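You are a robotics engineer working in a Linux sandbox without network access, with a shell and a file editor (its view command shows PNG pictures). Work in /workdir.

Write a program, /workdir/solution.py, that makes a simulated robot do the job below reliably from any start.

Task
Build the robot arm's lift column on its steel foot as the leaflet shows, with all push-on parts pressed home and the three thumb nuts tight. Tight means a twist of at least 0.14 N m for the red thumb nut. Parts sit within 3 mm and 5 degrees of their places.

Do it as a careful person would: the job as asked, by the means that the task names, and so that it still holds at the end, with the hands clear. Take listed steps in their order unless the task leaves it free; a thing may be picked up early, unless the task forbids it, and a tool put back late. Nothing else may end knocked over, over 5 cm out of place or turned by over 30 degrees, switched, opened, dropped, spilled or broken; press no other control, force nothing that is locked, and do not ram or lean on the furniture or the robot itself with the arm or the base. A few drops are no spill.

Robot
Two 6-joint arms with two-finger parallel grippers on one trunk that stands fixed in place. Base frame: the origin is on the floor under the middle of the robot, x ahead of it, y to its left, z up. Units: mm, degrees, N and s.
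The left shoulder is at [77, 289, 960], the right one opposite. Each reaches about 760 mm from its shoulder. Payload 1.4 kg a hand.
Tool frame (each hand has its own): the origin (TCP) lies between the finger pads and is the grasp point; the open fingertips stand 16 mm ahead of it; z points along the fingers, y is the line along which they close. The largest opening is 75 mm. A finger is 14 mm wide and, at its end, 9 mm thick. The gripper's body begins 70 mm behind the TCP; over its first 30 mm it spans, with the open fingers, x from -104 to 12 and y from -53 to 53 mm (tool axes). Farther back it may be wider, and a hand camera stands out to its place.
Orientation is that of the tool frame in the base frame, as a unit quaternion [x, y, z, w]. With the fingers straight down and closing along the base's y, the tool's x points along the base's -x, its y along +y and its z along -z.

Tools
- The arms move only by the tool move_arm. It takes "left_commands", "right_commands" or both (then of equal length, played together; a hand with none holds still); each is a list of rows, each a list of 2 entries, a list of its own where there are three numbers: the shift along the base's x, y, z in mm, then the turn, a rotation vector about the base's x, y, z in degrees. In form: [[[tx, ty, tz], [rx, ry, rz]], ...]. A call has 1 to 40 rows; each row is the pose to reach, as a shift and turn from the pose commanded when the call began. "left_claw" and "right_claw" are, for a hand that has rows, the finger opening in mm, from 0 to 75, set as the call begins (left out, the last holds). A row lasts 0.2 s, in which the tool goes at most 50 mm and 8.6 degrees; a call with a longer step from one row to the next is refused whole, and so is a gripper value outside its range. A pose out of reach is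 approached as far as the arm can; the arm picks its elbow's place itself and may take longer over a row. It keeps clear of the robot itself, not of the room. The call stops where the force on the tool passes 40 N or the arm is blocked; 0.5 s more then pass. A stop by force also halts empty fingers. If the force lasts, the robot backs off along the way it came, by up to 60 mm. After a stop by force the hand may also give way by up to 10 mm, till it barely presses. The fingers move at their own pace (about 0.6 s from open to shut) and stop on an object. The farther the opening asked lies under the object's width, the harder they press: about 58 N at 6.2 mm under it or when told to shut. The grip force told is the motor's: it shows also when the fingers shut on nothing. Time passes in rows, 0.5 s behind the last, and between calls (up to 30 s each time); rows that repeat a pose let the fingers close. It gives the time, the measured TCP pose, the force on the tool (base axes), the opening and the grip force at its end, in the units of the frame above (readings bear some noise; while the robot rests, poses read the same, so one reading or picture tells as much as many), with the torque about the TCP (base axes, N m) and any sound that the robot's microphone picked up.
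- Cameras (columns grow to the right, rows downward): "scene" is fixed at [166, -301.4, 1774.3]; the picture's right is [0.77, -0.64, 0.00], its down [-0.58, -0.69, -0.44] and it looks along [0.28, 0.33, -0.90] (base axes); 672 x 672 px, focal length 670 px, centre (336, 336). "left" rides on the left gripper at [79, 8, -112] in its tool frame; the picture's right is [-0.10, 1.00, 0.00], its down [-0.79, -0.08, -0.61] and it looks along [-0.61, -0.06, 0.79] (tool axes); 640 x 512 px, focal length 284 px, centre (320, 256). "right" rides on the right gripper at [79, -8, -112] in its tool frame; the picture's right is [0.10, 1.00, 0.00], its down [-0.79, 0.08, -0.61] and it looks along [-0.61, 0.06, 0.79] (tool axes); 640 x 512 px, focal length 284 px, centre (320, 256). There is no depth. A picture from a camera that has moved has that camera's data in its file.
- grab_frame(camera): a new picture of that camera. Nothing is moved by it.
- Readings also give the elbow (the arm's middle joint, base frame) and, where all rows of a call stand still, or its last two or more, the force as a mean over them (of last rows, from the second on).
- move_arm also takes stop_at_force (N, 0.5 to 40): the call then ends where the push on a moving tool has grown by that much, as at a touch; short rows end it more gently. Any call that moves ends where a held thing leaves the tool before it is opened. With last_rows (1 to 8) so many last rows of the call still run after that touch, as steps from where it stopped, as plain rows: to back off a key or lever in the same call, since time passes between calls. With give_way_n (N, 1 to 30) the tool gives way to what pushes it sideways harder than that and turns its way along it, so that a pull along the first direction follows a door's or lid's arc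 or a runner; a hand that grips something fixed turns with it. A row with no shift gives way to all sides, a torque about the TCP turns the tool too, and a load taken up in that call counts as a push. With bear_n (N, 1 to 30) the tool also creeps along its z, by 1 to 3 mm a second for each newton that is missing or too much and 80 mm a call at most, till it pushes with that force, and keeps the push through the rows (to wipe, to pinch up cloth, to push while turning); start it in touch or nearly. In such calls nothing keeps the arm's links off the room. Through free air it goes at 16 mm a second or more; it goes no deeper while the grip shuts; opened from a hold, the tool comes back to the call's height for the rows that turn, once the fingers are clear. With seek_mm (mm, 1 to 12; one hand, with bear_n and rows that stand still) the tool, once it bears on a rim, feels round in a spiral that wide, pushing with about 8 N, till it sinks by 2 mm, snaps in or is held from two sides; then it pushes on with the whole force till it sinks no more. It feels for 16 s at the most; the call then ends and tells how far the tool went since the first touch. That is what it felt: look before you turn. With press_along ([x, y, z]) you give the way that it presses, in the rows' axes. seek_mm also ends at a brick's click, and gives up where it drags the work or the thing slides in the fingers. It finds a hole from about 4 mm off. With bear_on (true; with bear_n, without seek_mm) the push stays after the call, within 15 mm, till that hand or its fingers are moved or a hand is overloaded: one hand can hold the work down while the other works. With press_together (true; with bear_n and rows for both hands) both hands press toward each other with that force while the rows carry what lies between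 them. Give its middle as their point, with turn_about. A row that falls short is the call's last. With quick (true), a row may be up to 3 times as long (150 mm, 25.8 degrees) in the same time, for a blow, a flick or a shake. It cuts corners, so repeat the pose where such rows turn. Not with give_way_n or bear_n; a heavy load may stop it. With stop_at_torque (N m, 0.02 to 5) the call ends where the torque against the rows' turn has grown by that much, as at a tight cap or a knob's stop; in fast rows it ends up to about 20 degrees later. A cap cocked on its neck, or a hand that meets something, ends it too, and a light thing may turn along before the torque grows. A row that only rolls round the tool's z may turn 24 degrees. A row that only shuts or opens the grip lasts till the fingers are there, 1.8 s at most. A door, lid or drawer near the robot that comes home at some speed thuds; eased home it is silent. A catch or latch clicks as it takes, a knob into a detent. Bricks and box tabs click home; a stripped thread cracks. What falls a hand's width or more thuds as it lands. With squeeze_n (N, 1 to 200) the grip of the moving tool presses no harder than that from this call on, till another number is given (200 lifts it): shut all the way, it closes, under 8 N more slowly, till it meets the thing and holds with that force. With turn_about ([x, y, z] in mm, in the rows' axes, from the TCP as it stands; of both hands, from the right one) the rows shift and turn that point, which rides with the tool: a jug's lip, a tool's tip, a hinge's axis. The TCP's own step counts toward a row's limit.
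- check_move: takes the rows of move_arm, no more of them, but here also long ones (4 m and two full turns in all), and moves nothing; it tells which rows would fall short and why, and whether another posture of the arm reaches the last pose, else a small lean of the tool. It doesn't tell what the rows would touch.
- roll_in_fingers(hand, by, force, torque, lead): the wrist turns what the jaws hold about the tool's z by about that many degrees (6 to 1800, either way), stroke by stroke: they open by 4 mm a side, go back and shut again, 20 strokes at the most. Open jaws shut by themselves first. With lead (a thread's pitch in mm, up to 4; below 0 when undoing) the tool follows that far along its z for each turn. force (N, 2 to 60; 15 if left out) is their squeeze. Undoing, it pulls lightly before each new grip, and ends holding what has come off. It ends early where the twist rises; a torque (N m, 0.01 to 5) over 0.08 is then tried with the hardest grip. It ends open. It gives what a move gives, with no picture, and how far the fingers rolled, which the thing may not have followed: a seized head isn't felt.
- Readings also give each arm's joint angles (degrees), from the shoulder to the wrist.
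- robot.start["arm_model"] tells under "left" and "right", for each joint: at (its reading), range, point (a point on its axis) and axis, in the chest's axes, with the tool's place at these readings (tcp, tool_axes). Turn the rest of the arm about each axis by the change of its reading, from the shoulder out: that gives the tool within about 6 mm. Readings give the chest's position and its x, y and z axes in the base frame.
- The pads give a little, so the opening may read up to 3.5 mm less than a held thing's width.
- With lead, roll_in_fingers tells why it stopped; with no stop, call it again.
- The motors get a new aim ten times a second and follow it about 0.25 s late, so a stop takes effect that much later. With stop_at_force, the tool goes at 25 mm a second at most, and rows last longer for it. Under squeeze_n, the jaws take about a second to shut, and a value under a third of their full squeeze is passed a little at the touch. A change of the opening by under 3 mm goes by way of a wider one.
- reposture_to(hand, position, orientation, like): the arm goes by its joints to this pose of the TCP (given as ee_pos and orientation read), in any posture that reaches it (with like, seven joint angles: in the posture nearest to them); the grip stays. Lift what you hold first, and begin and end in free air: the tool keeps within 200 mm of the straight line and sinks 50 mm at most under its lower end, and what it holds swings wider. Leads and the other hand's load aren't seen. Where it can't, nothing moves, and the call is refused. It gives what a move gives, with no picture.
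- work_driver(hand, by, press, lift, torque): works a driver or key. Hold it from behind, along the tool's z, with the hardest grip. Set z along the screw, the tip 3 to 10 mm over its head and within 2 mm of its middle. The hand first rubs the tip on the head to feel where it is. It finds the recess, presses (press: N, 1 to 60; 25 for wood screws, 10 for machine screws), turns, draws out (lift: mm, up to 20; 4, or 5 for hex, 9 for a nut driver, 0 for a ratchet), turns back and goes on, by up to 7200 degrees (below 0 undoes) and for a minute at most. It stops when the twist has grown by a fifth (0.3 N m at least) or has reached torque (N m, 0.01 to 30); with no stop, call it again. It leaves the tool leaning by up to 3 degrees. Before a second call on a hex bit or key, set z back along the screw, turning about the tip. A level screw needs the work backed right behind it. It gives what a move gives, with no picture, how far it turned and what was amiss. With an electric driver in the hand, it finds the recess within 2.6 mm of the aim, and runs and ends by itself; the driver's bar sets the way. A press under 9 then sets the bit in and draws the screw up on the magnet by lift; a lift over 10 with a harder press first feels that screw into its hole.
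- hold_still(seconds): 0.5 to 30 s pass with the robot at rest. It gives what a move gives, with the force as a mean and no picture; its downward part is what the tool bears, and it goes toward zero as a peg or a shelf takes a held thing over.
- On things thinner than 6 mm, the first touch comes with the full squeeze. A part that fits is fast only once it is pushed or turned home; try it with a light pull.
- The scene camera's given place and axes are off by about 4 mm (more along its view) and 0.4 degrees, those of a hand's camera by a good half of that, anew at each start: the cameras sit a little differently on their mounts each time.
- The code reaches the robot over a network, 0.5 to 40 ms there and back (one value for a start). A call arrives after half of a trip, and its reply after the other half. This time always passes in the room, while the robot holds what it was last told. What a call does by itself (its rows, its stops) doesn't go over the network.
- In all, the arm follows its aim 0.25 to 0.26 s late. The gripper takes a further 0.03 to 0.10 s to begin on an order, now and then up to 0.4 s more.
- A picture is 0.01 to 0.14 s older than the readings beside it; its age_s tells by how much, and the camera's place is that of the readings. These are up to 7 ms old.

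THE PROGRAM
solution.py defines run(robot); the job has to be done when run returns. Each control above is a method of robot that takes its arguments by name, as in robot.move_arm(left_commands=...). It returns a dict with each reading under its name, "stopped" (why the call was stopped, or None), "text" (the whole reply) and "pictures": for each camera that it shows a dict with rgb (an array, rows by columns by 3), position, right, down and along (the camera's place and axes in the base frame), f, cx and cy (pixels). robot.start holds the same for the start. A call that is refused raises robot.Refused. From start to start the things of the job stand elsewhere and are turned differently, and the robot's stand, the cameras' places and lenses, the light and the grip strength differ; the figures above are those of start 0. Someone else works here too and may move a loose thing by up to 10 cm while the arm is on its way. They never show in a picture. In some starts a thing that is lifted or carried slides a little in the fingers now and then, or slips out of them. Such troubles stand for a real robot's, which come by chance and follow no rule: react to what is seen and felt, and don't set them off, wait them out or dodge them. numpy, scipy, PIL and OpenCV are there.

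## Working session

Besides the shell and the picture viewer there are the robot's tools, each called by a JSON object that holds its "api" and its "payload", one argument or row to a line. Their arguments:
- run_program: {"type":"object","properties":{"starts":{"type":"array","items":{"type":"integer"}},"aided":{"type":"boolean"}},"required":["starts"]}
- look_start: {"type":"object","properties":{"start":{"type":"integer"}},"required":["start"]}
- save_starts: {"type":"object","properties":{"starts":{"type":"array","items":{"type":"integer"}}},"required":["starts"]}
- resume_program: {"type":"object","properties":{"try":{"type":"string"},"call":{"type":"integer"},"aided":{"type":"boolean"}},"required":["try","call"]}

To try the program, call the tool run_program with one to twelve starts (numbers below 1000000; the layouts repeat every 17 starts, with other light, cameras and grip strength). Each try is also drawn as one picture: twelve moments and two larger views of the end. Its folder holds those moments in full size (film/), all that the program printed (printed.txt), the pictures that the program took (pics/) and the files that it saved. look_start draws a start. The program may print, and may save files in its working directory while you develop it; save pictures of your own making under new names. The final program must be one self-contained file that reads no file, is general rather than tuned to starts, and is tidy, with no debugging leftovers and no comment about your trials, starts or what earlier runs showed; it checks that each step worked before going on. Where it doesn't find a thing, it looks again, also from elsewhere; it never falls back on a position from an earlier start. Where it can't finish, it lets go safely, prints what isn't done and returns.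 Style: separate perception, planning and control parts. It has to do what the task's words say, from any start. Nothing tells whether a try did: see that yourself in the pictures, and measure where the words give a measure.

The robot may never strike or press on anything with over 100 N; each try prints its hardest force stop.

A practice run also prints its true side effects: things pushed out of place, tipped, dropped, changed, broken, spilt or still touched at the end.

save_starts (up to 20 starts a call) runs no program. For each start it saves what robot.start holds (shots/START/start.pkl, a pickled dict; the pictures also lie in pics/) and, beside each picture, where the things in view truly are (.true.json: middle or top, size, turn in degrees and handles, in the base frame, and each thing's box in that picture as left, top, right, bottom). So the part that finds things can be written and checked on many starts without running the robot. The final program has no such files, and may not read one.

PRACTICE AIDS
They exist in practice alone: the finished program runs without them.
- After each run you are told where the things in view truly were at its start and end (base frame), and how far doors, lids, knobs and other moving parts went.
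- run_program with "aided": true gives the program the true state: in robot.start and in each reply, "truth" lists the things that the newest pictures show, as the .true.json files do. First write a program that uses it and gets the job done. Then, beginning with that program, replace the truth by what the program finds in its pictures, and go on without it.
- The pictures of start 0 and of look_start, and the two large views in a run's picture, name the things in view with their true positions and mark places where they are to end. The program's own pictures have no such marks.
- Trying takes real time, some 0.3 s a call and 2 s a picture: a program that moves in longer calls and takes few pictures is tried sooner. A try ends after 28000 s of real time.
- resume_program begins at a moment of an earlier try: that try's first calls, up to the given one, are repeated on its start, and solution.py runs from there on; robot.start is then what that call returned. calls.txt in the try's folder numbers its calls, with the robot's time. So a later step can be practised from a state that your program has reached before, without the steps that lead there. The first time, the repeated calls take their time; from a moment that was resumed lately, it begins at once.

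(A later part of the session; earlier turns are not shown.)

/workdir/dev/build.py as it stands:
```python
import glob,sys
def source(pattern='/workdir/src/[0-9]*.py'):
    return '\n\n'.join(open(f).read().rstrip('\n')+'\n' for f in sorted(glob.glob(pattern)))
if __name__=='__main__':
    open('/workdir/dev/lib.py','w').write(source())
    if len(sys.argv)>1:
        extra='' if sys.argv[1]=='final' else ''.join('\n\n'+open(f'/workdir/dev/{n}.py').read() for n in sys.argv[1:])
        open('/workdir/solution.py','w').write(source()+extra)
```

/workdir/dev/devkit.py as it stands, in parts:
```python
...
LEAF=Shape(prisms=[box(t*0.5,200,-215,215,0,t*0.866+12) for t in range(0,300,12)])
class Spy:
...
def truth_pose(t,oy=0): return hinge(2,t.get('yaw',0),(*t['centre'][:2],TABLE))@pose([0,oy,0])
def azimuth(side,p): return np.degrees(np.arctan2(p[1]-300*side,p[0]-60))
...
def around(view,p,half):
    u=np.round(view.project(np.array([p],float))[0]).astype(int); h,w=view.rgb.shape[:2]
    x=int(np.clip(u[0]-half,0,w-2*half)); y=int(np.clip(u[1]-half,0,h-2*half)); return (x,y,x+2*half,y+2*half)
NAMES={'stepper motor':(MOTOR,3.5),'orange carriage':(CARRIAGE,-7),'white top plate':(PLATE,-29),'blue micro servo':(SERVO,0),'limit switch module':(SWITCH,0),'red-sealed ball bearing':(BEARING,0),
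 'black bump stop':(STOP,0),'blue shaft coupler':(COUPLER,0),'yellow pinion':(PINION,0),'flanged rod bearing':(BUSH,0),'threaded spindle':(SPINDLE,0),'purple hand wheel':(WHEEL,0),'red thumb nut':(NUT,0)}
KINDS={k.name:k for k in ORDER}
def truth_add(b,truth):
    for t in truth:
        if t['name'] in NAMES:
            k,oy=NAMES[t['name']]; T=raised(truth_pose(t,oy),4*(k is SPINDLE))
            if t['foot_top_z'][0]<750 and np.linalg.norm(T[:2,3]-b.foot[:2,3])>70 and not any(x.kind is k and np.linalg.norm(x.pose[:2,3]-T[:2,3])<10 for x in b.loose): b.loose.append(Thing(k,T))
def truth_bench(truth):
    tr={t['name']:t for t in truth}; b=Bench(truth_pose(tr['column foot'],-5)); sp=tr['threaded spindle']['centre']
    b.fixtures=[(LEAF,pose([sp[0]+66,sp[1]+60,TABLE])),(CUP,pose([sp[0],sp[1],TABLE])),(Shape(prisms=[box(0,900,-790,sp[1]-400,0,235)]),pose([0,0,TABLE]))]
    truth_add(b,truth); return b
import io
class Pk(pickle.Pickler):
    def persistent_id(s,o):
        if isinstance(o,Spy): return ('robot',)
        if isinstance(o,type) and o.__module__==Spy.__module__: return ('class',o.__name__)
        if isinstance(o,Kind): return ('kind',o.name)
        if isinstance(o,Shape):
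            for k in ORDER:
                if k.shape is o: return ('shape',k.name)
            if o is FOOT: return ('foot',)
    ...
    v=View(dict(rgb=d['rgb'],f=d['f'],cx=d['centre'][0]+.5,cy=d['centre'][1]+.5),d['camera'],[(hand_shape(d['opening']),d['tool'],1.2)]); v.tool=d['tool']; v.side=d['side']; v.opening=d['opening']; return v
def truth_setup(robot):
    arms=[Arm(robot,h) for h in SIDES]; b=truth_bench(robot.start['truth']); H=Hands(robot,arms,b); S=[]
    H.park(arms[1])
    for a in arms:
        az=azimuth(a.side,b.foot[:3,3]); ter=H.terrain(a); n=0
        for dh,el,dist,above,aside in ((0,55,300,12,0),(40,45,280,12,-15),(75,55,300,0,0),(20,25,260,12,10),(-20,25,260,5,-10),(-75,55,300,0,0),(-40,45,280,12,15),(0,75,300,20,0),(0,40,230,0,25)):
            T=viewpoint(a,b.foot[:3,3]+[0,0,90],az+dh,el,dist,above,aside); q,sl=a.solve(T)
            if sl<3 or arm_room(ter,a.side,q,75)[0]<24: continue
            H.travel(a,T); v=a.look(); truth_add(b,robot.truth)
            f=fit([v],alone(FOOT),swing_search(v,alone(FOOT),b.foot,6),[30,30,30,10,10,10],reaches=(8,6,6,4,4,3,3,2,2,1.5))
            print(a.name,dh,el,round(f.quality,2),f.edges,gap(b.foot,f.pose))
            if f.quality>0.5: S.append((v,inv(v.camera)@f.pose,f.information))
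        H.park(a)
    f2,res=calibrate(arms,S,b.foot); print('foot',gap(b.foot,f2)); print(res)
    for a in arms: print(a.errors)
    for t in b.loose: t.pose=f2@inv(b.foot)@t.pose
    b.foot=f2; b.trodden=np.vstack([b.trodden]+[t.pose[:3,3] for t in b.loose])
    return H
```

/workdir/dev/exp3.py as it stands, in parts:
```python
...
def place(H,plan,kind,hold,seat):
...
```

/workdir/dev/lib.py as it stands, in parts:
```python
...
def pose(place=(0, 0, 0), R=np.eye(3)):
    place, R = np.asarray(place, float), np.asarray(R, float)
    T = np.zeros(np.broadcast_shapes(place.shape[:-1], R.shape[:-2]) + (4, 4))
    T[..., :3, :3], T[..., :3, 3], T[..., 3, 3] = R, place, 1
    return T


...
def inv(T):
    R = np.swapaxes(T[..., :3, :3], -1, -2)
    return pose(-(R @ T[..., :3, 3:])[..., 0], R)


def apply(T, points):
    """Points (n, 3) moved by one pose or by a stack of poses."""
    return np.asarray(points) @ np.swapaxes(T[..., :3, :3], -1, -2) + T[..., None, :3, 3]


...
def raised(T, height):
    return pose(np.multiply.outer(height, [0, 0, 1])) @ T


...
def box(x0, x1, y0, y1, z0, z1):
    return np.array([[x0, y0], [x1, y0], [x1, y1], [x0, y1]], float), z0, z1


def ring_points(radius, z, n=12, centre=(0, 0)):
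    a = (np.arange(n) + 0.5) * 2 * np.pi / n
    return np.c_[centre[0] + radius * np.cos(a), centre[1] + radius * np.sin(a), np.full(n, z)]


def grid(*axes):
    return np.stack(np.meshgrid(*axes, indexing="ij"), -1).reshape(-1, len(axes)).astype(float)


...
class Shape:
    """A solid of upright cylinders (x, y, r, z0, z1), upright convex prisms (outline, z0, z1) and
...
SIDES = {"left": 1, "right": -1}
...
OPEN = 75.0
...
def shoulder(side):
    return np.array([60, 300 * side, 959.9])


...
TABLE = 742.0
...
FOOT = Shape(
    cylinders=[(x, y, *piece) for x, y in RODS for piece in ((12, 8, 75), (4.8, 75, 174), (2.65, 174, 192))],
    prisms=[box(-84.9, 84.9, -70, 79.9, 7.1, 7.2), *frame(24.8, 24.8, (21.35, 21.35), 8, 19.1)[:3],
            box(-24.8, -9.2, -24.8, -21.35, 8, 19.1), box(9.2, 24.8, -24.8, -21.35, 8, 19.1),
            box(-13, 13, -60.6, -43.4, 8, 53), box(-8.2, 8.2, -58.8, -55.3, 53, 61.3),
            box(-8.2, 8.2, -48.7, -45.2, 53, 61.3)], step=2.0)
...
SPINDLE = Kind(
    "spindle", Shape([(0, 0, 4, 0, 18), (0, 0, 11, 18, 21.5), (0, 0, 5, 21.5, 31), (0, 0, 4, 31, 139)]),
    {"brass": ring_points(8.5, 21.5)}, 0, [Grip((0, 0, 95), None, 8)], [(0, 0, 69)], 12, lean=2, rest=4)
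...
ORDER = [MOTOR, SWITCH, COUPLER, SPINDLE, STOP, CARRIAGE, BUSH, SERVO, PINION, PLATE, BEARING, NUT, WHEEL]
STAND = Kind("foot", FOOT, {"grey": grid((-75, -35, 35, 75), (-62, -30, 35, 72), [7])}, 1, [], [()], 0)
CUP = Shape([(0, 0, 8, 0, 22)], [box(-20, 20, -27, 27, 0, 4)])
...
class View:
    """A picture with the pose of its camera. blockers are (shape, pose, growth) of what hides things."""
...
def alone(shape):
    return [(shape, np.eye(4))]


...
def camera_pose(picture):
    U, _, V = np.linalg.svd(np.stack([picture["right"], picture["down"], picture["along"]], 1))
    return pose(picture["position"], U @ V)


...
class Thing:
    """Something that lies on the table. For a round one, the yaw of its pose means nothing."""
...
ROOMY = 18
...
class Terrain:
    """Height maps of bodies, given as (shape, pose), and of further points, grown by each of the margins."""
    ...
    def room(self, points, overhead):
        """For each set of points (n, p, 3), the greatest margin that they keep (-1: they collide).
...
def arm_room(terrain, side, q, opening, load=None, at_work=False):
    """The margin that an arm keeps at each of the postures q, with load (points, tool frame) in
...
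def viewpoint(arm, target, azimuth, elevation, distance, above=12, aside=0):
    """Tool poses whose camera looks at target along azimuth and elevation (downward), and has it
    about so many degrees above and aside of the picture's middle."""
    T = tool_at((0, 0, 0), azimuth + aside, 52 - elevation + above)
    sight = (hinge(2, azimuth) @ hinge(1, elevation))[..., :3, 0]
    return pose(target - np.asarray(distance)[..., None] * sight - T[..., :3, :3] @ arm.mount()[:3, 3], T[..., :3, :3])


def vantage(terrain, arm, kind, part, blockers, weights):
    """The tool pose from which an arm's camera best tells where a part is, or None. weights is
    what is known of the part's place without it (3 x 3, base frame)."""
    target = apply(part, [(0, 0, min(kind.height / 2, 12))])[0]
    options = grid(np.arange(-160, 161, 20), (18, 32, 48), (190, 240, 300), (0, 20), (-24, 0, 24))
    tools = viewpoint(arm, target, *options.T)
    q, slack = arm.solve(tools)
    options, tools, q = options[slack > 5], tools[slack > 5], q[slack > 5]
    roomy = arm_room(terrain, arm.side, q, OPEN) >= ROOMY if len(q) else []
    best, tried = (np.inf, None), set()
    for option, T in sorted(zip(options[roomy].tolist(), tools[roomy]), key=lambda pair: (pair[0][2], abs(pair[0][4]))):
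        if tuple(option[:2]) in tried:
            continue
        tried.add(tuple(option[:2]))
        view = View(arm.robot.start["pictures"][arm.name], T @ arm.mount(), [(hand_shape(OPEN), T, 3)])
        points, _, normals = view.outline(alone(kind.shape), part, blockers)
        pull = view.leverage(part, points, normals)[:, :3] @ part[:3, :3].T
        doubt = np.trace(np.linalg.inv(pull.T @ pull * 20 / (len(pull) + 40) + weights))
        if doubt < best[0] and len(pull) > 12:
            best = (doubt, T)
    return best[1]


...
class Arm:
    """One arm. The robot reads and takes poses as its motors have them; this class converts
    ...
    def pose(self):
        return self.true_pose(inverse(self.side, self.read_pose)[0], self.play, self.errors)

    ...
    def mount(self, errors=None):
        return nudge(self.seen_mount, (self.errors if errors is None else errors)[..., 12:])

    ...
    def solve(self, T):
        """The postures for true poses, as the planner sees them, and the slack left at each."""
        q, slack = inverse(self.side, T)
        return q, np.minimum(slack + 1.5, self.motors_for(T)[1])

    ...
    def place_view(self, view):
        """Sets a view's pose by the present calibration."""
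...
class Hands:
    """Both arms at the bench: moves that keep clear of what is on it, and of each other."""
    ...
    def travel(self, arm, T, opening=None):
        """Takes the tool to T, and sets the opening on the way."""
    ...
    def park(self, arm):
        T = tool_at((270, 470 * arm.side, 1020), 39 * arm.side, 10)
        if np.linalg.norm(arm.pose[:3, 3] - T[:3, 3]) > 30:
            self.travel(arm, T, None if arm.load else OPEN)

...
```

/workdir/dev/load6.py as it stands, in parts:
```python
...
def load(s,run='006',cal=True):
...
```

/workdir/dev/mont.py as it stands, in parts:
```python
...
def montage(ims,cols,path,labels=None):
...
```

View /workdir/start0/pics/000_scene.png

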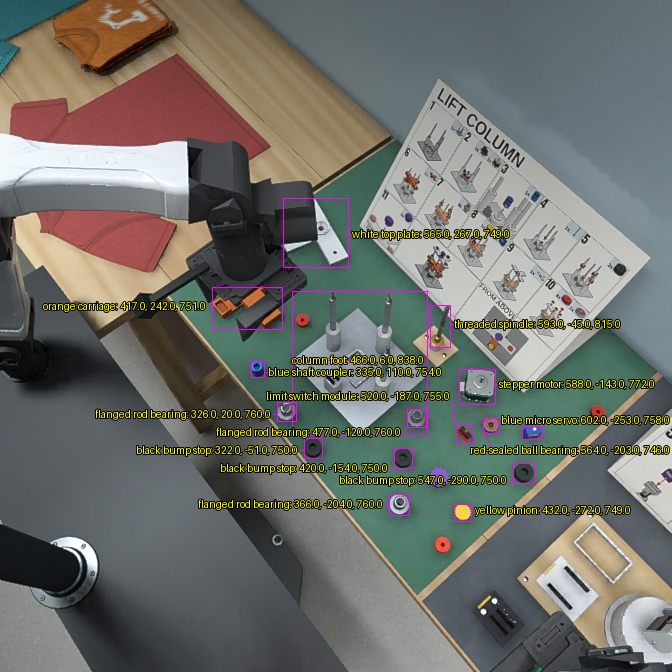

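```bash
cd /workdir; cat > src/48_bench.py <<'EOF'
class Bench:
    """What is known of the work place: the foot, what is built on it, and what lies around."""

    def __init__(self):
        self.stand = None
        self.built = []
        self.loose = []
        self.fixtures = []
        self.unknown = [(UNSEEN, pose((0, 0, TABLE)))]
        self.trodden = np.zeros((0, 3))

    @property
    def foot(self):
        return self.stand.pose

    def bodies(self, without=None):
        return ([(shape, self.foot @ local) for shape, local in self.built]
                + [(thing.kind.shape, thing.pose) for thing in self.fixtures + self.loose if thing is not without])

    def blockers(self, without=None):
        return [(shape, T, 0.5) for shape, T in self.bodies(without)]

    def terrain(self, without=None, points=np.zeros((0, 3))):
        return Terrain(self.bodies(without) + self.unknown, points)

    def free_spots(self, thing):
        """Places for a thing that are clear of all else, and among places where things have lain."""
        spots = np.vstack([grid(np.arange(200, 640, 30), np.arange(-400, 440, 30), [TABLE]), [*thing.pose[:2, 3], TABLE]])
        rim = ConvexHull(self.trodden[:, :2]).equations
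        spots = spots[(spots[:, :2] @ rim[:, :2].T + rim[:, 2]).max(1) < 1]
        disc = np.vstack([ring_points(r, 0.5, int(r) + 1) for r in np.arange(thing.kind.radius, 0, -8)])
        return spots[self.terrain(thing).room(spots[:, None] + disc, 0) >= 13]
EOF
cat >> src/30_kit.py <<'EOF'

# The space that is kept clear of until it has been looked at.
UNSEEN = Shape(prisms=[box(150, 570, -400, 790, 0, 200), box(150, 570, -790, -400, 0, 240), box(570, 930, -790, 790, 0, 290)])
EOF
python - <<'EOF'
p='/workdir/src/58_vantage.py'; s=open(p).read()
s=s.replace('''def vantage(''','''def bearing_from(arm, place):
    way = np.subtract(place[:2], shoulder(arm.side)[:2])
    return np.degrees(np.arctan2(way[1], way[0]))


def overlook(terrain, arm, target, nearest=170, swing=0):
    """The tool pose that gives a near and steep view of target, looking about so many degrees
    aside of the way from the shoulder; or None."""
    options = grid(np.arange(-60, 61, 20), (75, 63, 52, 42, 32), nearest * 1.15 ** np.arange(8), (-10, 5, 20))
    turned, elevation, distance, above = options.T
    tools = viewpoint(arm, target, bearing_from(arm, target) + swing + turned, elevation, distance, above)
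    cost = distance / np.sin(np.radians(elevation)) * (1 + abs(turned) / 400 + abs(above - 10) / 200)
    q, slack = arm.solve(tools)
    order = [k for k in np.argsort(cost) if slack[k] > 5]
    for batch in np.array_split(order, len(order) // 20 + 1) if order else ():
        roomy = arm_room(terrain, arm.side, q[batch], OPEN) > ROOMY
        if roomy.any():
            return tools[batch[roomy.argmax()]]
    return None


def vantage(''')
open(p,'w').write(s)
p='/workdir/dev/devkit.py'; s=open(p).read()
a=s.index('def truth_add'); b=s.index('import io')
s=s[:a]+'''def truth_add(b,truth):
    for t in truth:
        if t['name'] in NAMES:
            k,oy=NAMES[t['name']]; T=raised(truth_pose(t,oy),4*(k is SPINDLE))
            if t['foot_top_z'][0]<750 and np.linalg.norm(T[:2,3]-b.foot[:2,3])>70 and not any(x.kind is k and np.linalg.norm(x.pose[:2,3]-T[:2,3])<10 for x in b.loose): b.loose.append(Thing(k,T))
def truth_bench(truth,b=None):
    tr={t['name']:t for t in truth}; b=b or Bench(); b.stand=Thing(STAND,truth_pose(tr['column foot'],-5)); b.built=alone(FOOT); sp=tr['threaded spindle']['centre']
    b.unknown=[(LEAF,pose([sp[0]+66,sp[1]+60,TABLE])),(CUP,pose([sp[0],sp[1],TABLE])),(Shape(prisms=[box(0,900,-790,sp[1]-400,0,235)]),pose([0,0,TABLE]))]
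    truth_add(b,truth); b.trodden=np.vstack([apply(b.foot, grid((-85, 85), (-70, 80), [0]))]+[t.pose[:3,3] for t in b.loose]); return b
'''+s[b:s.index('def truth_setup')]
s=s.replace("            for k in ORDER:\n                if k.shape is o","            for k in KINDS.values():\n                if k.shape is o").replace("KINDS={k.name:k for k in ORDER}","KINDS={k.name:k for k in list(globals().values()) if isinstance(k,Kind)}")
open(p,'w').write(s)
EOF
cat > dev/exp5.py <<'EOF'
HIGH=[(270,320),(590,300),(560,90),(260,70),(420,-70)]
FOOTV=((0,55,300,12,0),(40,45,280,12,-15),(75,55,300,0,0),(20,25,260,12,10),(-20,25,260,5,-10),(-75,55,300,0,0),(-40,45,280,12,15),(0,75,300,20,0),(0,40,230,0,25))
def run(robot):
    sys.stdout=open('log.txt','w',buffering=1); robot=Spy(robot); L=[]; truth=list(robot.truth)
    arms=[Arm(robot,h) for h in SIDES]; b=Bench(); H=Hands(robot,arms,b)
    def look(a,tag):
        v=a.look(); L.append(dict(hand=a.name,tag=tag,pic=robot.last['pictures'][a.name],read=a.read_pose,play=a.play,truth=robot.truth)); truth.extend(robot.truth)
    try:
        H.park(arms[1])
        for a in arms:
            for x,y in HIGH:
                T=overlook(H.terrain(a),a,np.array([x,y*a.side,TABLE]))
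                if T is None: print('none',x,y); continue
                H.travel(a,T); look(a,'high')
            H.park(a)
        scene=robot.grab_frame(camera='scene')['pictures']['scene']; truth.extend(robot.truth)
        truth_bench(truth,b)
        for a in arms:
            az=azimuth(a.side,b.foot[:3,3]); ter=H.terrain(a); n=0
            for dh,el,dist,above,aside in FOOTV[1:7]:
                T=viewpoint(a,b.foot[:3,3]+[0,0,90],az+dh,el,dist,above,aside); q,sl=a.solve(T)
                if sl<3 or arm_room(ter,a.side,q,75)[0]<24: continue
                H.travel(a,T); look(a,'foot')
            mine=[t for t in b.loose if t.pose[1,3]*a.side>0]; done=[]
            for t in sorted(mine,key=lambda t:t.pose[0,3]):
                if any(np.linalg.norm(t.pose[:2,3]-d)<130 for d in done): continue
                T=overlook(ter,a,t.pose[:3,3],220)
                if T is None: print('none',t.kind.name); continue
                H.travel(a,T); look(a,'near'); done.append(t.pose[:2,3])
            H.park(a)
    except Exception: traceback.print_exc(file=sys.stdout)
    pickle.dump(dict(start=robot.start,log=L,scene=scene,truth=truth),open('log.pkl','wb')); print(len(L),robot.n,robot.clock)
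EOF
cd dev; python build.py devkit exp5; cat > t12.py <<'EOF'
from lib import *
exec(open('devkit.py').read()); exec(open('exp5.py').read())
for s in (0,3):
    R=type('R',(),{'start':pickle.load(open(f'../shots/{s}/start.pkl','rb'))}); arms=[Arm(R,h) for h in SIDES]; b=Bench(); ter=b.terrain()
    for a in arms[:1]:
        print(a.pose[:3,3])
        for x,y in HIGH:
            t0=time.time(); T=overlook(ter,a,np.array([x,y*a.side,TABLE])); print(x,y,None if T is None else (T[:3,3],(T@a.mount())[:3,3],a.solve(T)[0].round()),round(time.time()-t0,2))
for s in range(17):
    st=pickle.load(open(f'../shots/{s}/start.pkl','rb')); print(s,np.round(st['left_ee_pos']),np.round(st['right_ee_pos']),np.round(st['pictures']['scene']['position']),end=' | ')
EOF
python t12.py
```

```text
[314.75 110.31 979.56]
270 320 (array([187.24, 301.83, 996.07]), array([  92.29,  303.07, 1092.36]), array([  1., -30., 122.,  79.,   1.,   4.])) 0.37
590 300 (array([399.06, 289.76, 995.69]), array([ 311.6 ,  300.  , 1098.34]), array([-2., 20., 76., 78.,  0.,  2.])) 0.15
560 90 (array([379.99, 154.5 , 995.69]), array([ 303.32,  197.81, 1098.34]), array([-24.,  23.,  72.,  80.,   0.,   2.])) 0.13
260 70 (array([197.09, 126.75, 996.07]), array([ 142.86,  204.71, 1092.36]), array([-51., -10., 109.,  72.,   0.,   2.])) 0.19
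420 -70 (array([279.51,  59.71, 995.69]), array([ 225.85,  129.54, 1098.34]), array([-47.,  17.,  81.,  77.,   0.,   2.])) 0.13
[ 259.34   84.76 1022.57]
270 320 (array([188.65, 305.73, 994.45]), array([  92.29,  303.07, 1092.36]), array([  3., -30., 122.,  79.,   0.,   3.])) 0.19
590 300 (array([400.72, 293.51, 993.96]), array([ 311.6 ,  300.  , 1098.34]), array([-1., 21., 76., 78.,  0.,  1.])) 0.13
560 90 (array([382.97, 157.31, 993.96]), array([ 303.32,  197.81, 1098.34]), array([-24.,  24.,  72.,  79.,   0.,   1.])) 0.11
260 70 (array([201.07, 127.87, 994.45]), array([ 142.86,  204.71, 1092.36]), array([-51.,  -9., 109.,  71.,   0.,   2.])) 0.18
420 -70 (array([283.35,  61.13, 993.96]), array([ 225.85,  129.54, 1098.34]), array([-47.,  17.,  81.,  77.,   0.,   1.])) 0.12
0 [315. 110. 981.] [ 263. -461. 1016.] [ 166. -301. 1774.] | 1 [265.  68. 981.] [ 329. -220. 1002.] [ -24.  174. 2142.] | 2 [295. 155. 981.] [ 263. -458.  980.] [ 249. -598. 1617.] | 3 [ 259.   84. 1024.] [ 296. -155.  981.] [ -148. -1042.  1384.] | 4 [271.  41. 981.] [ 224. -498.  980.] [  97. -188. 1813.] | 5 [268.  54. 982.] [ 303. -254.  982.] [  26.  108. 1738.] | 6 [310. 125. 982.] [ 269. -451. 1026.] [  69. -210. 2124.] | 7 [307. 130. 981.] [ 248. -477.  980.] [  70. -150. 2146.] | 8 [310. 124. 981.] [ 261. -464.  980.] [ 167. -356. 1783.] | 9 [338. 206. 981.] [ 290. -416.  979.] [ -44.  870. 1112.] | 10 [ 266.   60. 1015.] [ 302. -143.  981.] [-140. -736. 1118.] | 11 [ 261.   79. 1012.] [ 310. -126.  982.] [  -5. 1021. 1651.] | 12 [297. 154. 982.] [ 294. -159.  982.] [  20. -733. 1210.] | 13 [306. 248. 981.] [ 298. -399.  980.] [  65.  -75. 1834.] | 14 [267.  58. 981.] [ 238. -486.  980.] [  40.  917. 1611.] | 15 [317. 108. 981.] [ 292. -162. 1025.] [ 168.  834. 1263.] | 16 [271.  38. 982.] [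 213. -509.  981.] [ 145. -236. 1807.] | 
```

{"api": "run_program", "payload": {
  "starts": [17,20,22,26,28,29,32,18],
  "aided": true
}}

```text
start 17: the program ran to its end; ended at 85 s after 57 calls; force stops 0; side effects: none; picture: runs/012_start17/film.png
truly, at the start (base frame, mm): column foot middle [466.0, 6.0, 838.0], turned -88.0 degrees; stepper motor middle [588.0, -143.0, 772.0], turned -139.0 degrees; orange carriage middle [417.0, 242.0, 751.0], turned -90.0 degrees; blue micro servo middle [602.0, -253.0, 758.0], turned -34.0 degrees; white top plate middle [565.0, 267.0, 749.0], turned 76.0 degrees; red-sealed ball bearing middle [564.0, -203.0, 746.0], turned 175.0 degrees; black bump stop middle [322.0, -51.0, 750.0], turned -122.0 degrees; flanged rod bearing middle [477.0, -120.0, 760.0], turned -152.0 degrees; black bump stop middle [420.0, -154.0, 750.0], turned 142.0 degrees; flanged rod bearing middle [366.0, -204.0, 760.0], turned 5.0 degrees; black bump stop middle [547.0, -290.0, 750.0], turned 106.0 degrees; flanged rod bearing middle [326.0, 20.0, 760.0], turned -108.0 degrees; blue shaft coupler middle [335.0, 110.0, 754.0], turned -172.0 degrees; threaded spindle middle [593.0, -45.0, 815.0], turned -90.0 degrees; limit switch module middle [520.0, -187.0, 755.0], turned 90.0 degrees; yellow pinion middle [432.0, -272.0, 749.0], turned 13.0 degrees
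truly, at the end (base frame, mm): column foot middle [466.0, 6.0, 838.0], turned -88.0 degrees; stepper motor middle [588.0, -143.0, 772.0], turned -139.0 degrees; orange carriage middle [417.0, 242.0, 751.0], turned -90.0 degrees; blue micro servo middle [602.0, -253.0, 758.0], turned -34.0 degrees; white top plate middle [565.0, 267.0, 749.0], turned 76.0 degrees; red-sealed ball bearing middle [564.0, -203.0, 746.0], turned 175.0 degrees; black bump stop middle [322.0, -51.0, 750.0], turned -122.0 degrees; flanged rod bearing middle [477.0, -120.0, 760.0], turned -152.0 degrees; black bump stop middle [420.0, -154.0, 750.0], turned 142.0 degrees; flanged rod bearing middle [370.0, -105.0, 756.0], turned 6.0 degrees; black bump stop middle [547.0, -290.0, 750.0], turned 106.0 degrees; flanged rod bearing middle [326.0, 20.0, 760.0], turned -108.0 degrees; blue shaft coupler middle [335.0, 110.0, 754.0], turned -172.0 degrees; threaded spindle middle [593.0, -45.0, 815.0], turned -90.0 degrees; limit switch module middle [520.0, -187.0, 755.0], turned 90.0 degrees; yellow pinion middle [432.0, -272.0, 749.0], turned 13.0 degrees

start 20: the program ran to its end; ended at 87 s after 55 calls; force stops 0; side effects: none; picture: runs/012_start20/film.png
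truly, at the start (base frame, mm): column foot middle [286.0, 44.0, 838.0], turned -93.0 degrees; stepper motor middle [426.0, 81.0, 772.0], turned 123.0 degrees; orange carriage middle [239.0, 251.0, 751.0], turned 102.0 degrees; blue micro servo middle [424.0, -302.0, 758.0], turned -12.0 degrees; white top plate middle [426.0, 227.0, 749.0], turned -90.0 degrees; red-sealed ball bearing middle [442.0, -190.0, 746.0], turned 120.0 degrees; black bump stop middle [362.0, -320.0, 750.0], turned 137.0 degrees; flanged rod bearing middle [197.0, -275.0, 760.0], turned -63.0 degrees; black bump stop middle [280.0, -114.0, 750.0], turned 11.0 degrees; flanged rod bearing middle [254.0, -260.0, 760.0], turned -12.0 degrees; black bump stop middle [297.0, -312.0, 750.0], turned -37.0 degrees; flanged rod bearing middle [369.0, -91.0, 760.0], turned 91.0 degrees; blue shaft coupler middle [261.0, -177.0, 754.0], turned -107.0 degrees; threaded spindle middle [443.0, -45.0, 815.0], turned -90.0 degrees; limit switch module middle [178.0, -225.0, 755.0], turned -12.0 degrees; yellow pinion middle [219.0, -79.0, 749.0], turned 128.0 degrees
truly, at the end (base frame, mm): column foot middle [286.0, 44.0, 838.0], turned -93.0 degrees; stepper motor middle [426.0, 81.0, 772.0], turned 123.0 degrees; orange carriage middle [239.0, 251.0, 751.0], turned 102.0 degrees; blue micro servo middle [424.0, -302.0, 758.0], turned -12.0 degrees; white top plate middle [426.0, 227.0, 749.0], turned -90.0 degrees; red-sealed ball bearing middle [442.0, -190.0, 746.0], turned 120.0 degrees; black bump stop middle [362.0, -320.0, 750.0], turned 137.0 degrees; flanged rod bearing middle [197.0, -275.0, 760.0], turned -63.0 degrees; black bump stop middle [280.0, -114.0, 750.0], turned 11.0 degrees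; flanged rod bearing middle [254.0, -260.0, 760.0], turned -12.0 degrees; black bump stop middle [297.0, -312.0, 750.0], turned -37.0 degrees; flanged rod bearing middle [369.0, -91.0, 760.0], turned 91.0 degrees; blue shaft coupler middle [261.0, -177.0, 754.0], turned -107.0 degrees; threaded spindle middle [443.0, -45.0, 815.0], turned -90.0 degrees; limit switch module middle [178.0, -225.0, 755.0], turned -12.0 degrees; yellow pinion middle [219.0, -79.0, 749.0], turned 128.0 degrees

start 22: the program ran to its end; ended at 70 s after 46 calls; force stops 0; side effects: none; picture: runs/012_start22/film.png
truly, at the start (base frame, mm): column foot middle [378.0, -66.0, 838.0], turned 93.0 degrees; stepper motor middle [418.0, -281.0, 772.0], turned 159.0 degrees; orange carriage middle [347.0, 179.0, 751.0], turned 109.0 degrees; blue micro servo middle [487.0, -245.0, 758.0], turned -156.0 degrees; white top plate middle [519.0, 185.0, 749.0], turned -90.0 degrees; red-sealed ball bearing middle [468.0, -194.0, 746.0], turned -81.0 degrees; black bump stop middle [357.0, -355.0, 750.0], turned -6.0 degrees; flanged rod bearing middle [367.0, 52.0, 760.0], turned 176.0 degrees; black bump stop middle [547.0, -197.0, 750.0], turned 130.0 degrees; flanged rod bearing middle [550.0, -343.0, 760.0], turned -108.0 degrees; black bump stop middle [283.0, -368.0, 750.0], turned 167.0 degrees; flanged rod bearing middle [466.0, -343.0, 760.0], turned 85.0 degrees; blue shaft coupler middle [298.0, -241.0, 754.0], turned 13.0 degrees; threaded spindle middle [543.0, -95.0, 815.0], turned -90.0 degrees; limit switch module middle [357.0, -283.0, 755.0], turned 83.0 degrees; yellow pinion middle [519.0, -292.0, 749.0], turned 58.0 degrees
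truly, at the end (base frame, mm): column foot middle [378.0, -66.0, 838.0], turned 93.0 degrees; stepper motor middle [418.0, -281.0, 772.0], turned 159.0 degrees; orange carriage middle [347.0, 179.0, 751.0], turned 109.0 degrees; blue micro servo middle [487.0, -245.0, 758.0], turned -156.0 degrees; white top plate middle [519.0, 185.0, 749.0], turned -90.0 degrees; red-sealed ball bearing middle [468.0, -194.0, 746.0], turned -81.0 degrees; black bump stop middle [357.0, -355.0, 750.0], turned -6.0 degrees; flanged rod bearing middle [367.0, 52.0, 760.0], turned 176.0 degrees; black bump stop middle [547.0, -197.0, 750.0], turned 130.0 degrees; flanged rod bearing middle [550.0, -343.0, 760.0], turned -108.0 degrees; black bump stop middle [283.0, -368.0, 750.0], turned 167.0 degrees; flanged rod bearing middle [466.0, -343.0, 760.0], turned 85.0 degrees; blue shaft coupler middle [298.0, -241.0, 754.0], turned 13.0 degrees; threaded spindle middle [543.0, -95.0, 815.0], turned -90.0 degrees; limit switch module middle [357.0, -283.0, 755.0], turned 83.0 degrees; yellow pinion middle [519.0, -292.0, 749.0], turned 58.0 degrees

start 26: the program ran to its end; ended at 88 s after 57 calls; force stops 0; side effects: none; picture: runs/012_start26/film.png
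truly, at the start (base frame, mm): column foot middle [353.0, 175.0, 838.0], turned -89.0 degrees; stepper motor middle [503.0, 236.0, 772.0], turned -97.0 degrees; orange carriage middle [286.0, 376.0, 751.0], turned -110.0 degrees; blue micro servo middle [291.0, 52.0, 758.0], turned -130.0 degrees; white top plate middle [456.0, 364.0, 749.0], turned -100.0 degrees; red-sealed ball bearing middle [482.0, 168.0, 746.0], turned -2.0 degrees; black bump stop middle [253.0, -90.0, 750.0], turned 172.0 degrees; black bump stop middle [384.0, -150.0, 750.0], turned -87.0 degrees; flanged rod bearing middle [397.0, 36.0, 760.0], turned 45.0 degrees; black bump stop middle [310.0, -107.0, 750.0], turned 37.0 degrees; flanged rod bearing middle [240.0, 172.0, 760.0], turned -175.0 degrees; blue shaft coupler middle [432.0, -55.0, 754.0], turned -87.0 degrees; threaded spindle middle [493.0, 105.0, 815.0], turned -90.0 degrees; limit switch module middle [235.0, 123.0, 755.0], turned 144.0 degrees; yellow pinion middle [520.0, -110.0, 749.0], turned 176.0 degrees; purple hand wheel middle [487.0, 8.0, 752.0], turned -60.0 degrees
truly, at the end (base frame, mm): column foot middle [353.0, 175.0, 838.0], turned -89.0 degrees; stepper motor middle [503.0, 236.0, 772.0], turned -97.0 degrees; orange carriage middle [286.0, 376.0, 751.0], turned -110.0 degrees; blue micro servo middle [291.0, 52.0, 758.0], turned -130.0 degrees; white top plate middle [456.0, 364.0, 749.0], turned -100.0 degrees; red-sealed ball bearing middle [482.0, 168.0, 746.0], turned -2.0 degrees; black bump stop middle [253.0, -90.0, 750.0], turned 172.0 degrees; black bump stop middle [384.0, -150.0, 750.0], turned -87.0 degrees; flanged rod bearing middle [397.0, 36.0, 760.0], turned 45.0 degrees; black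 bump stop middle [310.0, -107.0, 750.0], turned 37.0 degrees; flanged rod bearing middle [240.0, 172.0, 760.0], turned -175.0 degrees; blue shaft coupler middle [432.0, -55.0, 754.0], turned -87.0 degrees; threaded spindle middle [493.0, 105.0, 815.0], turned -90.0 degrees; limit switch module middle [235.0, 123.0, 755.0], turned 144.0 degrees; purple hand wheel middle [487.0, 8.0, 752.0], turned -60.0 degrees; red thumb nut middle [338.0, 41.0, 748.0], turned 100.0 degrees

start 28: the program ran to its end; ended at 80 s after 53 calls; force stops 0; side effects: none; picture: runs/012_start28/film.png
truly, at the start (base frame, mm): column foot middle [348.0, 39.0, 838.0], turned 12.0 degrees; stepper motor middle [498.0, 67.0, 772.0], turned -71.0 degrees; orange carriage middle [277.0, 264.0, 751.0], turned 52.0 degrees; blue micro servo middle [663.0, -196.0, 758.0], turned 74.0 degrees; white top plate middle [474.0, 252.0, 749.0], turned -95.0 degrees; red-sealed ball bearing middle [317.0, -156.0, 746.0], turned -158.0 degrees; black bump stop middle [402.0, -260.0, 750.0], turned 167.0 degrees; flanged rod bearing middle [215.0, 97.0, 760.0], turned -171.0 degrees; black bump stop middle [232.0, -119.0, 750.0], turned 149.0 degrees; flanged rod bearing middle [485.0, -80.0, 760.0], turned 123.0 degrees; black bump stop middle [528.0, -140.0, 750.0], turned 85.0 degrees; flanged rod bearing middle [320.0, -216.0, 760.0], turned -57.0 degrees; blue shaft coupler middle [467.0, -169.0, 754.0], turned -40.0 degrees; threaded spindle middle [493.0, 5.0, 815.0], turned -90.0 degrees; limit switch module middle [247.0, -195.0, 755.0], turned -41.0 degrees; yellow pinion middle [579.0, -148.0, 749.0], turned -172.0 degrees
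truly, at the end (base frame, mm): column foot middle [348.0, 39.0, 838.0], turned 12.0 degrees; stepper motor middle [498.0, 67.0, 772.0], turned -71.0 degrees; orange carriage middle [277.0, 264.0, 751.0], turned 52.0 degrees; blue micro servo middle [663.0, -196.0, 758.0], turned 74.0 degrees; white top plate middle [474.0, 252.0, 749.0], turned -95.0 degrees; red-sealed ball bearing middle [317.0, -156.0, 746.0], turned -158.0 degrees; black bump stop middle [402.0, -260.0, 750.0], turned 167.0 degrees; flanged rod bearing middle [215.0, 97.0, 760.0], turned -171.0 degrees; black bump stop middle [232.0, -119.0, 750.0], turned 149.0 degrees; flanged rod bearing middle [485.0, -80.0, 760.0], turned 123.0 degrees; black bump stop middle [528.0, -140.0, 750.0], turned 85.0 degrees; flanged rod bearing middle [320.0, -216.0, 760.0], turned -57.0 degrees; blue shaft coupler middle [467.0, -169.0, 754.0], turned -40.0 degrees; threaded spindle middle [493.0, 5.0, 815.0], turned -90.0 degrees; limit switch module middle [247.0, -195.0, 755.0], turned -41.0 degrees; yellow pinion middle [579.0, -148.0, 749.0], turned -172.0 degrees

start 29: the program ran to its end; ended at 68 s after 45 calls; force stops 0; side effects: none; picture: runs/012_start29/film.png
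truly, at the start (base frame, mm): column foot middle [366.0, 93.0, 838.0], turned 91.0 degrees; stepper motor middle [542.0, 110.0, 772.0], turned -82.0 degrees; orange carriage middle [382.0, 289.0, 751.0], turned -91.0 degrees; blue micro servo middle [353.0, -68.0, 758.0], turned -2.0 degrees; white top plate middle [526.0, 286.0, 749.0], turned -91.0 degrees; red-sealed ball bearing middle [304.0, -83.0, 746.0], turned -63.0 degrees; black bump stop middle [353.0, -123.0, 750.0], turned -78.0 degrees; flanged rod bearing middle [399.0, -57.0, 760.0], turned 164.0 degrees; black bump stop middle [275.0, -170.0, 750.0], turned -13.0 degrees; flanged rod bearing middle [537.0, -178.0, 760.0], turned -163.0 degrees; black bump stop middle [550.0, -256.0, 750.0], turned 20.0 degrees; flanged rod bearing middle [370.0, -209.0, 760.0], turned -159.0 degrees; blue shaft coupler middle [479.0, -226.0, 754.0], turned -123.0 degrees; threaded spindle middle [543.0, 5.0, 815.0], turned -90.0 degrees; limit switch module middle [475.0, 15.0, 755.0], turned 157.0 degrees; yellow pinion middle [420.0, -250.0, 749.0], turned 107.0 degrees
truly, at the end (base frame, mm): column foot middle [366.0, 93.0, 838.0], turned 91.0 degrees; stepper motor middle [542.0, 110.0, 772.0], turned -82.0 degrees; orange carriage middle [382.0, 289.0, 751.0], turned -91.0 degrees; blue micro servo middle [353.0, -68.0, 758.0], turned -2.0 degrees; white top plate middle [526.0, 286.0, 749.0], turned -91.0 degrees; red-sealed ball bearing middle [304.0, -83.0, 746.0], turned -63.0 degrees; black bump stop middle [353.0, -123.0, 750.0], turned -78.0 degrees; flanged rod bearing middle [399.0, -57.0, 760.0], turned 164.0 degrees; black bump stop middle [275.0, -170.0, 750.0], turned -13.0 degrees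; flanged rod bearing middle [537.0, -178.0, 760.0], turned -163.0 degrees; black bump stop middle [550.0, -256.0, 750.0], turned 20.0 degrees; flanged rod bearing middle [370.0, -209.0, 760.0], turned -159.0 degrees; blue shaft coupler middle [479.0, -226.0, 754.0], turned -123.0 degrees; threaded spindle middle [543.0, 5.0, 815.0], turned -90.0 degrees; limit switch module middle [475.0, 15.0, 755.0], turned 157.0 degrees; yellow pinion middle [420.0, -250.0, 749.0], turned 107.0 degrees

start 32: the program ran to its end; ended at 81 s after 53 calls; force stops 0; side effects: none; picture: runs/012_start32/film.png
truly, at the start (base frame, mm): column foot middle [448.0, 10.0, 838.0], turned -90.0 degrees; stepper motor middle [591.0, 58.0, 772.0], turned -87.0 degrees; orange carriage middle [426.0, 225.0, 751.0], turned -101.0 degrees; blue micro servo middle [485.0, -245.0, 758.0], turned -70.0 degrees; white top plate middle [572.0, 225.0, 749.0], turned -90.0 degrees; red-sealed ball bearing middle [336.0, 37.0, 746.0], turned -31.0 degrees; black bump stop middle [390.0, -123.0, 750.0], turned -33.0 degrees; flanged rod bearing middle [589.0, -139.0, 760.0], turned -82.0 degrees; black bump stop middle [333.0, -242.0, 750.0], turned -23.0 degrees; flanged rod bearing middle [394.0, -255.0, 760.0], turned -103.0 degrees; black bump stop middle [385.0, -198.0, 750.0], turned 64.0 degrees; flanged rod bearing middle [565.0, -229.0, 760.0], turned -137.0 degrees; blue shaft coupler middle [486.0, -104.0, 754.0], turned -7.0 degrees; threaded spindle middle [593.0, -45.0, 815.0], turned -90.0 degrees; limit switch module middle [721.0, -289.0, 755.0], turned 32.0 degrees; yellow pinion middle [339.0, -71.0, 749.0], turned 93.0 degrees
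truly, at the end (base frame, mm): column foot middle [448.0, 10.0, 838.0], turned -90.0 degrees; stepper motor middle [591.0, 58.0, 772.0], turned -87.0 degrees; orange carriage middle [426.0, 225.0, 751.0], turned -101.0 degrees; blue micro servo middle [485.0, -245.0, 758.0], turned -70.0 degrees; white top plate middle [572.0, 225.0, 749.0], turned -90.0 degrees; red-sealed ball bearing middle [336.0, 37.0, 746.0], turned -31.0 degrees; black bump stop middle [390.0, -123.0, 750.0], turned -33.0 degrees; flanged rod bearing middle [589.0, -139.0, 760.0], turned -82.0 degrees; black bump stop middle [333.0, -242.0, 750.0], turned -23.0 degrees; flanged rod bearing middle [394.0, -255.0, 760.0], turned -103.0 degrees; black bump stop middle [385.0, -198.0, 750.0], turned 64.0 degrees; flanged rod bearing middle [565.0, -229.0, 760.0], turned -137.0 degrees; blue shaft coupler middle [486.0, -104.0, 754.0], turned -7.0 degrees; threaded spindle middle [593.0, -45.0, 815.0], turned -90.0 degrees; limit switch module middle [721.0, -289.0, 755.0], turned 32.0 degrees; yellow pinion middle [339.0, -71.0, 749.0], turned 93.0 degrees

start 18: the program ran to its end; ended at 93 s after 62 calls; force stops 0; side effects: none; picture: runs/012_start18/film.png
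truly, at the start (base frame, mm): column foot middle [352.0, -16.0, 838.0], turned -87.0 degrees; stepper motor middle [503.0, 81.0, 772.0], turned -90.0 degrees; orange carriage middle [316.0, 212.0, 751.0], turned 165.0 degrees; blue micro servo middle [446.0, -291.0, 758.0], turned 83.0 degrees; white top plate middle [481.0, 240.0, 749.0], turned -90.0 degrees; red-sealed ball bearing middle [438.0, -201.0, 746.0], turned 16.0 degrees; black bump stop middle [499.0, -261.0, 750.0], turned -119.0 degrees; flanged rod bearing middle [331.0, -187.0, 760.0], turned 14.0 degrees; black bump stop middle [235.0, 86.0, 750.0], turned 79.0 degrees; flanged rod bearing middle [312.0, -305.0, 760.0], turned -38.0 degrees; black bump stop middle [439.0, -148.0, 750.0], turned 143.0 degrees; flanged rod bearing middle [243.0, -297.0, 760.0], turned 5.0 degrees; blue shaft coupler middle [257.0, -243.0, 754.0], turned -141.0 degrees; threaded spindle middle [493.0, -45.0, 815.0], turned -90.0 degrees; limit switch module middle [239.0, -64.0, 755.0], turned 16.0 degrees; yellow pinion middle [504.0, -204.0, 749.0], turned 81.0 degrees
truly, at the end (base frame, mm): column foot middle [352.0, -16.0, 838.0], turned -87.0 degrees; stepper motor middle [503.0, 81.0, 772.0], turned -90.0 degrees; orange carriage middle [316.0, 212.0, 751.0], turned 165.0 degrees; blue micro servo middle [446.0, -291.0, 758.0], turned 83.0 degrees; white top plate middle [481.0, 240.0, 749.0], turned -90.0 degrees; red-sealed ball bearing middle [438.0, -201.0, 746.0], turned 16.0 degrees; black bump stop middle [499.0, -261.0, 750.0], turned -119.0 degrees; flanged rod bearing middle [331.0, -187.0, 760.0], turned 14.0 degrees; black bump stop middle [235.0, 86.0, 750.0], turned 79.0 degrees;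 flanged rod bearing middle [312.0, -305.0, 760.0], turned -38.0 degrees; black bump stop middle [439.0, -148.0, 750.0], turned 143.0 degrees; flanged rod bearing middle [243.0, -297.0, 760.0], turned 5.0 degrees; blue shaft coupler middle [257.0, -243.0, 754.0], turned -141.0 degrees; threaded spindle middle [493.0, -45.0, 815.0], turned -90.0 degrees; limit switch module middle [239.0, -64.0, 755.0], turned 16.0 degrees; yellow pinion middle [504.0, -204.0, 749.0], turned 81.0 degrees
```

```bash
cd /workdir/dev; cat ../runs/012_*/log.txt; python - <<'EOF'
import pickle,numpy as np
D=pickle.load(open('../runs/012_start17/log.pkl','rb'))
for i,l in enumerate(D['log']):
    print(i,l['hand'],l['tag'],l['read'][:3,3].round(),[(t['centre'],t['tilt'],t['foot_top_z']) for t in l['truth'] if 'rod bearing' in t['name'] and abs(t['centre'][0]-368)<15])
EOF
cat ../runs/012_start17/printed.txt | tail -5
```

```text
25 57 84.8
28 62 93.1
24 55 86.8
20 46 70.0
25 57 88.3
24 53 79.8
20 45 67.8
23 53 81.1
0 left high [ 190.  304. 1000.] [([366.0, -204.0, 760.0], 0, [742.0, 778.0])]
1 left high [ 399.  291. 1001.] [([366.0, -204.0, 760.0], 0, [742.0, 778.0])]
2 left high [ 382.  155. 1000.] [([366.0, -204.0, 760.0], 0, [742.0, 778.0])]
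3 left high [200. 126. 998.] [([366.0, -204.0, 760.0], 0, [742.0, 778.0])]
4 left high [ 284.   61. 1000.] [([366.0, -204.0, 760.0], 0, [742.0, 778.0])]
5 right high [ 186. -303.  998.] [([366.0, -204.0, 760.0], 0, [742.0, 778.0])]
6 right high [ 395. -290.  998.] [([366.0, -204.0, 760.0], 0, [742.0, 778.0])]
7 right high [ 376. -154.  998.] [([366.0, -204.0, 760.0], 0, [742.0, 778.0])]
8 right high [ 195. -129.  997.] [([366.0, -204.0, 760.0], 0, [742.0, 778.0])]
9 right high [278. -63. 999.] [([366.0, -204.0, 760.0], 0, [742.0, 778.0])]
10 left foot [368. -38. 958.] [([366.0, -204.0, 760.0], 0, [742.0, 778.0])]
11 left foot [362.  47. 910.] [([366.0, -204.0, 760.0], 0, [742.0, 778.0])]
12 left foot [376.  83. 896.] [([366.0, -204.0, 760.0], 0, [742.0, 778.0])]
13 left near [311.  30. 832.] [([366.0, -204.0, 760.0], 0, [742.0, 778.0])]
14 left near [395. 234. 831.] [([366.0, -204.0, 760.0], 0, [742.0, 778.0])]
15 left near [548. 255. 818.] [([366.0, -204.0, 760.0], 0, [742.0, 778.0])]
16 right foot [462. -88. 955.] [([366.0, -204.0, 760.0], 0, [742.0, 778.0])]
17 right foot [377. -70. 908.] [([366.0, -204.0, 760.0], 0, [742.0, 778.0])]
18 right foot [358. -37. 893.] [([366.0, -204.0, 760.0], 0, [742.0, 778.0])]
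19 right foot [366.  47. 954.] [([366.0, -204.0, 760.0], 0, [742.0, 778.0])]
20 right near [327. -34. 846.] [([366.0, -204.0, 760.0], 0, [742.0, 778.0])]
21 right near [ 346. -200.  831.] [([370.0, -145.0, 761.0], 34, [738.0, 784.0])]
22 right near [ 496. -120.  846.] [([370.0, -105.0, 756.0], 70, [737.0, 776.0])]
23 right near [ 539. -281.  845.] [([370.0, -105.0, 756.0], 70, [737.0, 776.0])]
24 right near [ 558. -102.  863.] [([370.0, -105.0, 756.0], 70, [737.0, 776.0])]
```

```bash
cd /workdir/dev; cat mont.py; cat > load12.py <<'EOF'
from lib import *
from mont import montage
exec(open('devkit.py').read())
SETS=(17,18,20,22,26,28,29,32)
def load(s):
    D=pickle.load(open(f'../runs/012_start{s}/log.pkl','rb')); L=D['log']
    R=type('R',(),{'start':D['start']}); arms=[Arm(R,h) for h in SIDES]; V=[]
    b=truth_bench(D['truth'])
    for a in arms: a.read_mounts+=[inv(l['read'])@camera_pose(l['pic']) for l in L if l['hand']==a.name][:7]
    for l in L:
        a=arms[l['hand']=='right']; v=View(l['pic'],None); v.arm=a; v.opening=75; v.read_camera=camera_pose(l['pic']); v.play=l['play']; a.place_view(v); v.tag=l['tag']; V.append(v)
    return arms,b,V
if __name__=='__main__':
    arms,b,V=load(int(sys.argv[1])); ks=[int(k) for k in sys.argv[2:]]
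    montage([cv2.resize(V[k].rgb,None,fx=.75,fy=.75,interpolation=cv2.INTER_AREA) for k in ks],3,'../tmp/a.png',[str(k) for k in ks])
EOF
python load12.py 17 0 2 4 5 6 8 21 22 24
```

```text
import cv2, numpy as np, pickle
def montage(ims,cols,path,labels=None):
    h=max(i.shape[0] for i in ims); w=max(i.shape[1] for i in ims)
    rows=(len(ims)+cols-1)//cols
    M=np.zeros((rows*h,cols*w,3),np.uint8)
    for k,i in enumerate(ims):
        y,x=(k//cols)*h,(k%cols)*w
        M[y:y+i.shape[0],x:x+i.shape[1]]=i
        if labels: cv2.putText(M,str(labels[k]),(x+3,y+14),0,0.5,(255,255,0),1,cv2.LINE_AA)
    cv2.imwrite(path,M[...,::-1])
```

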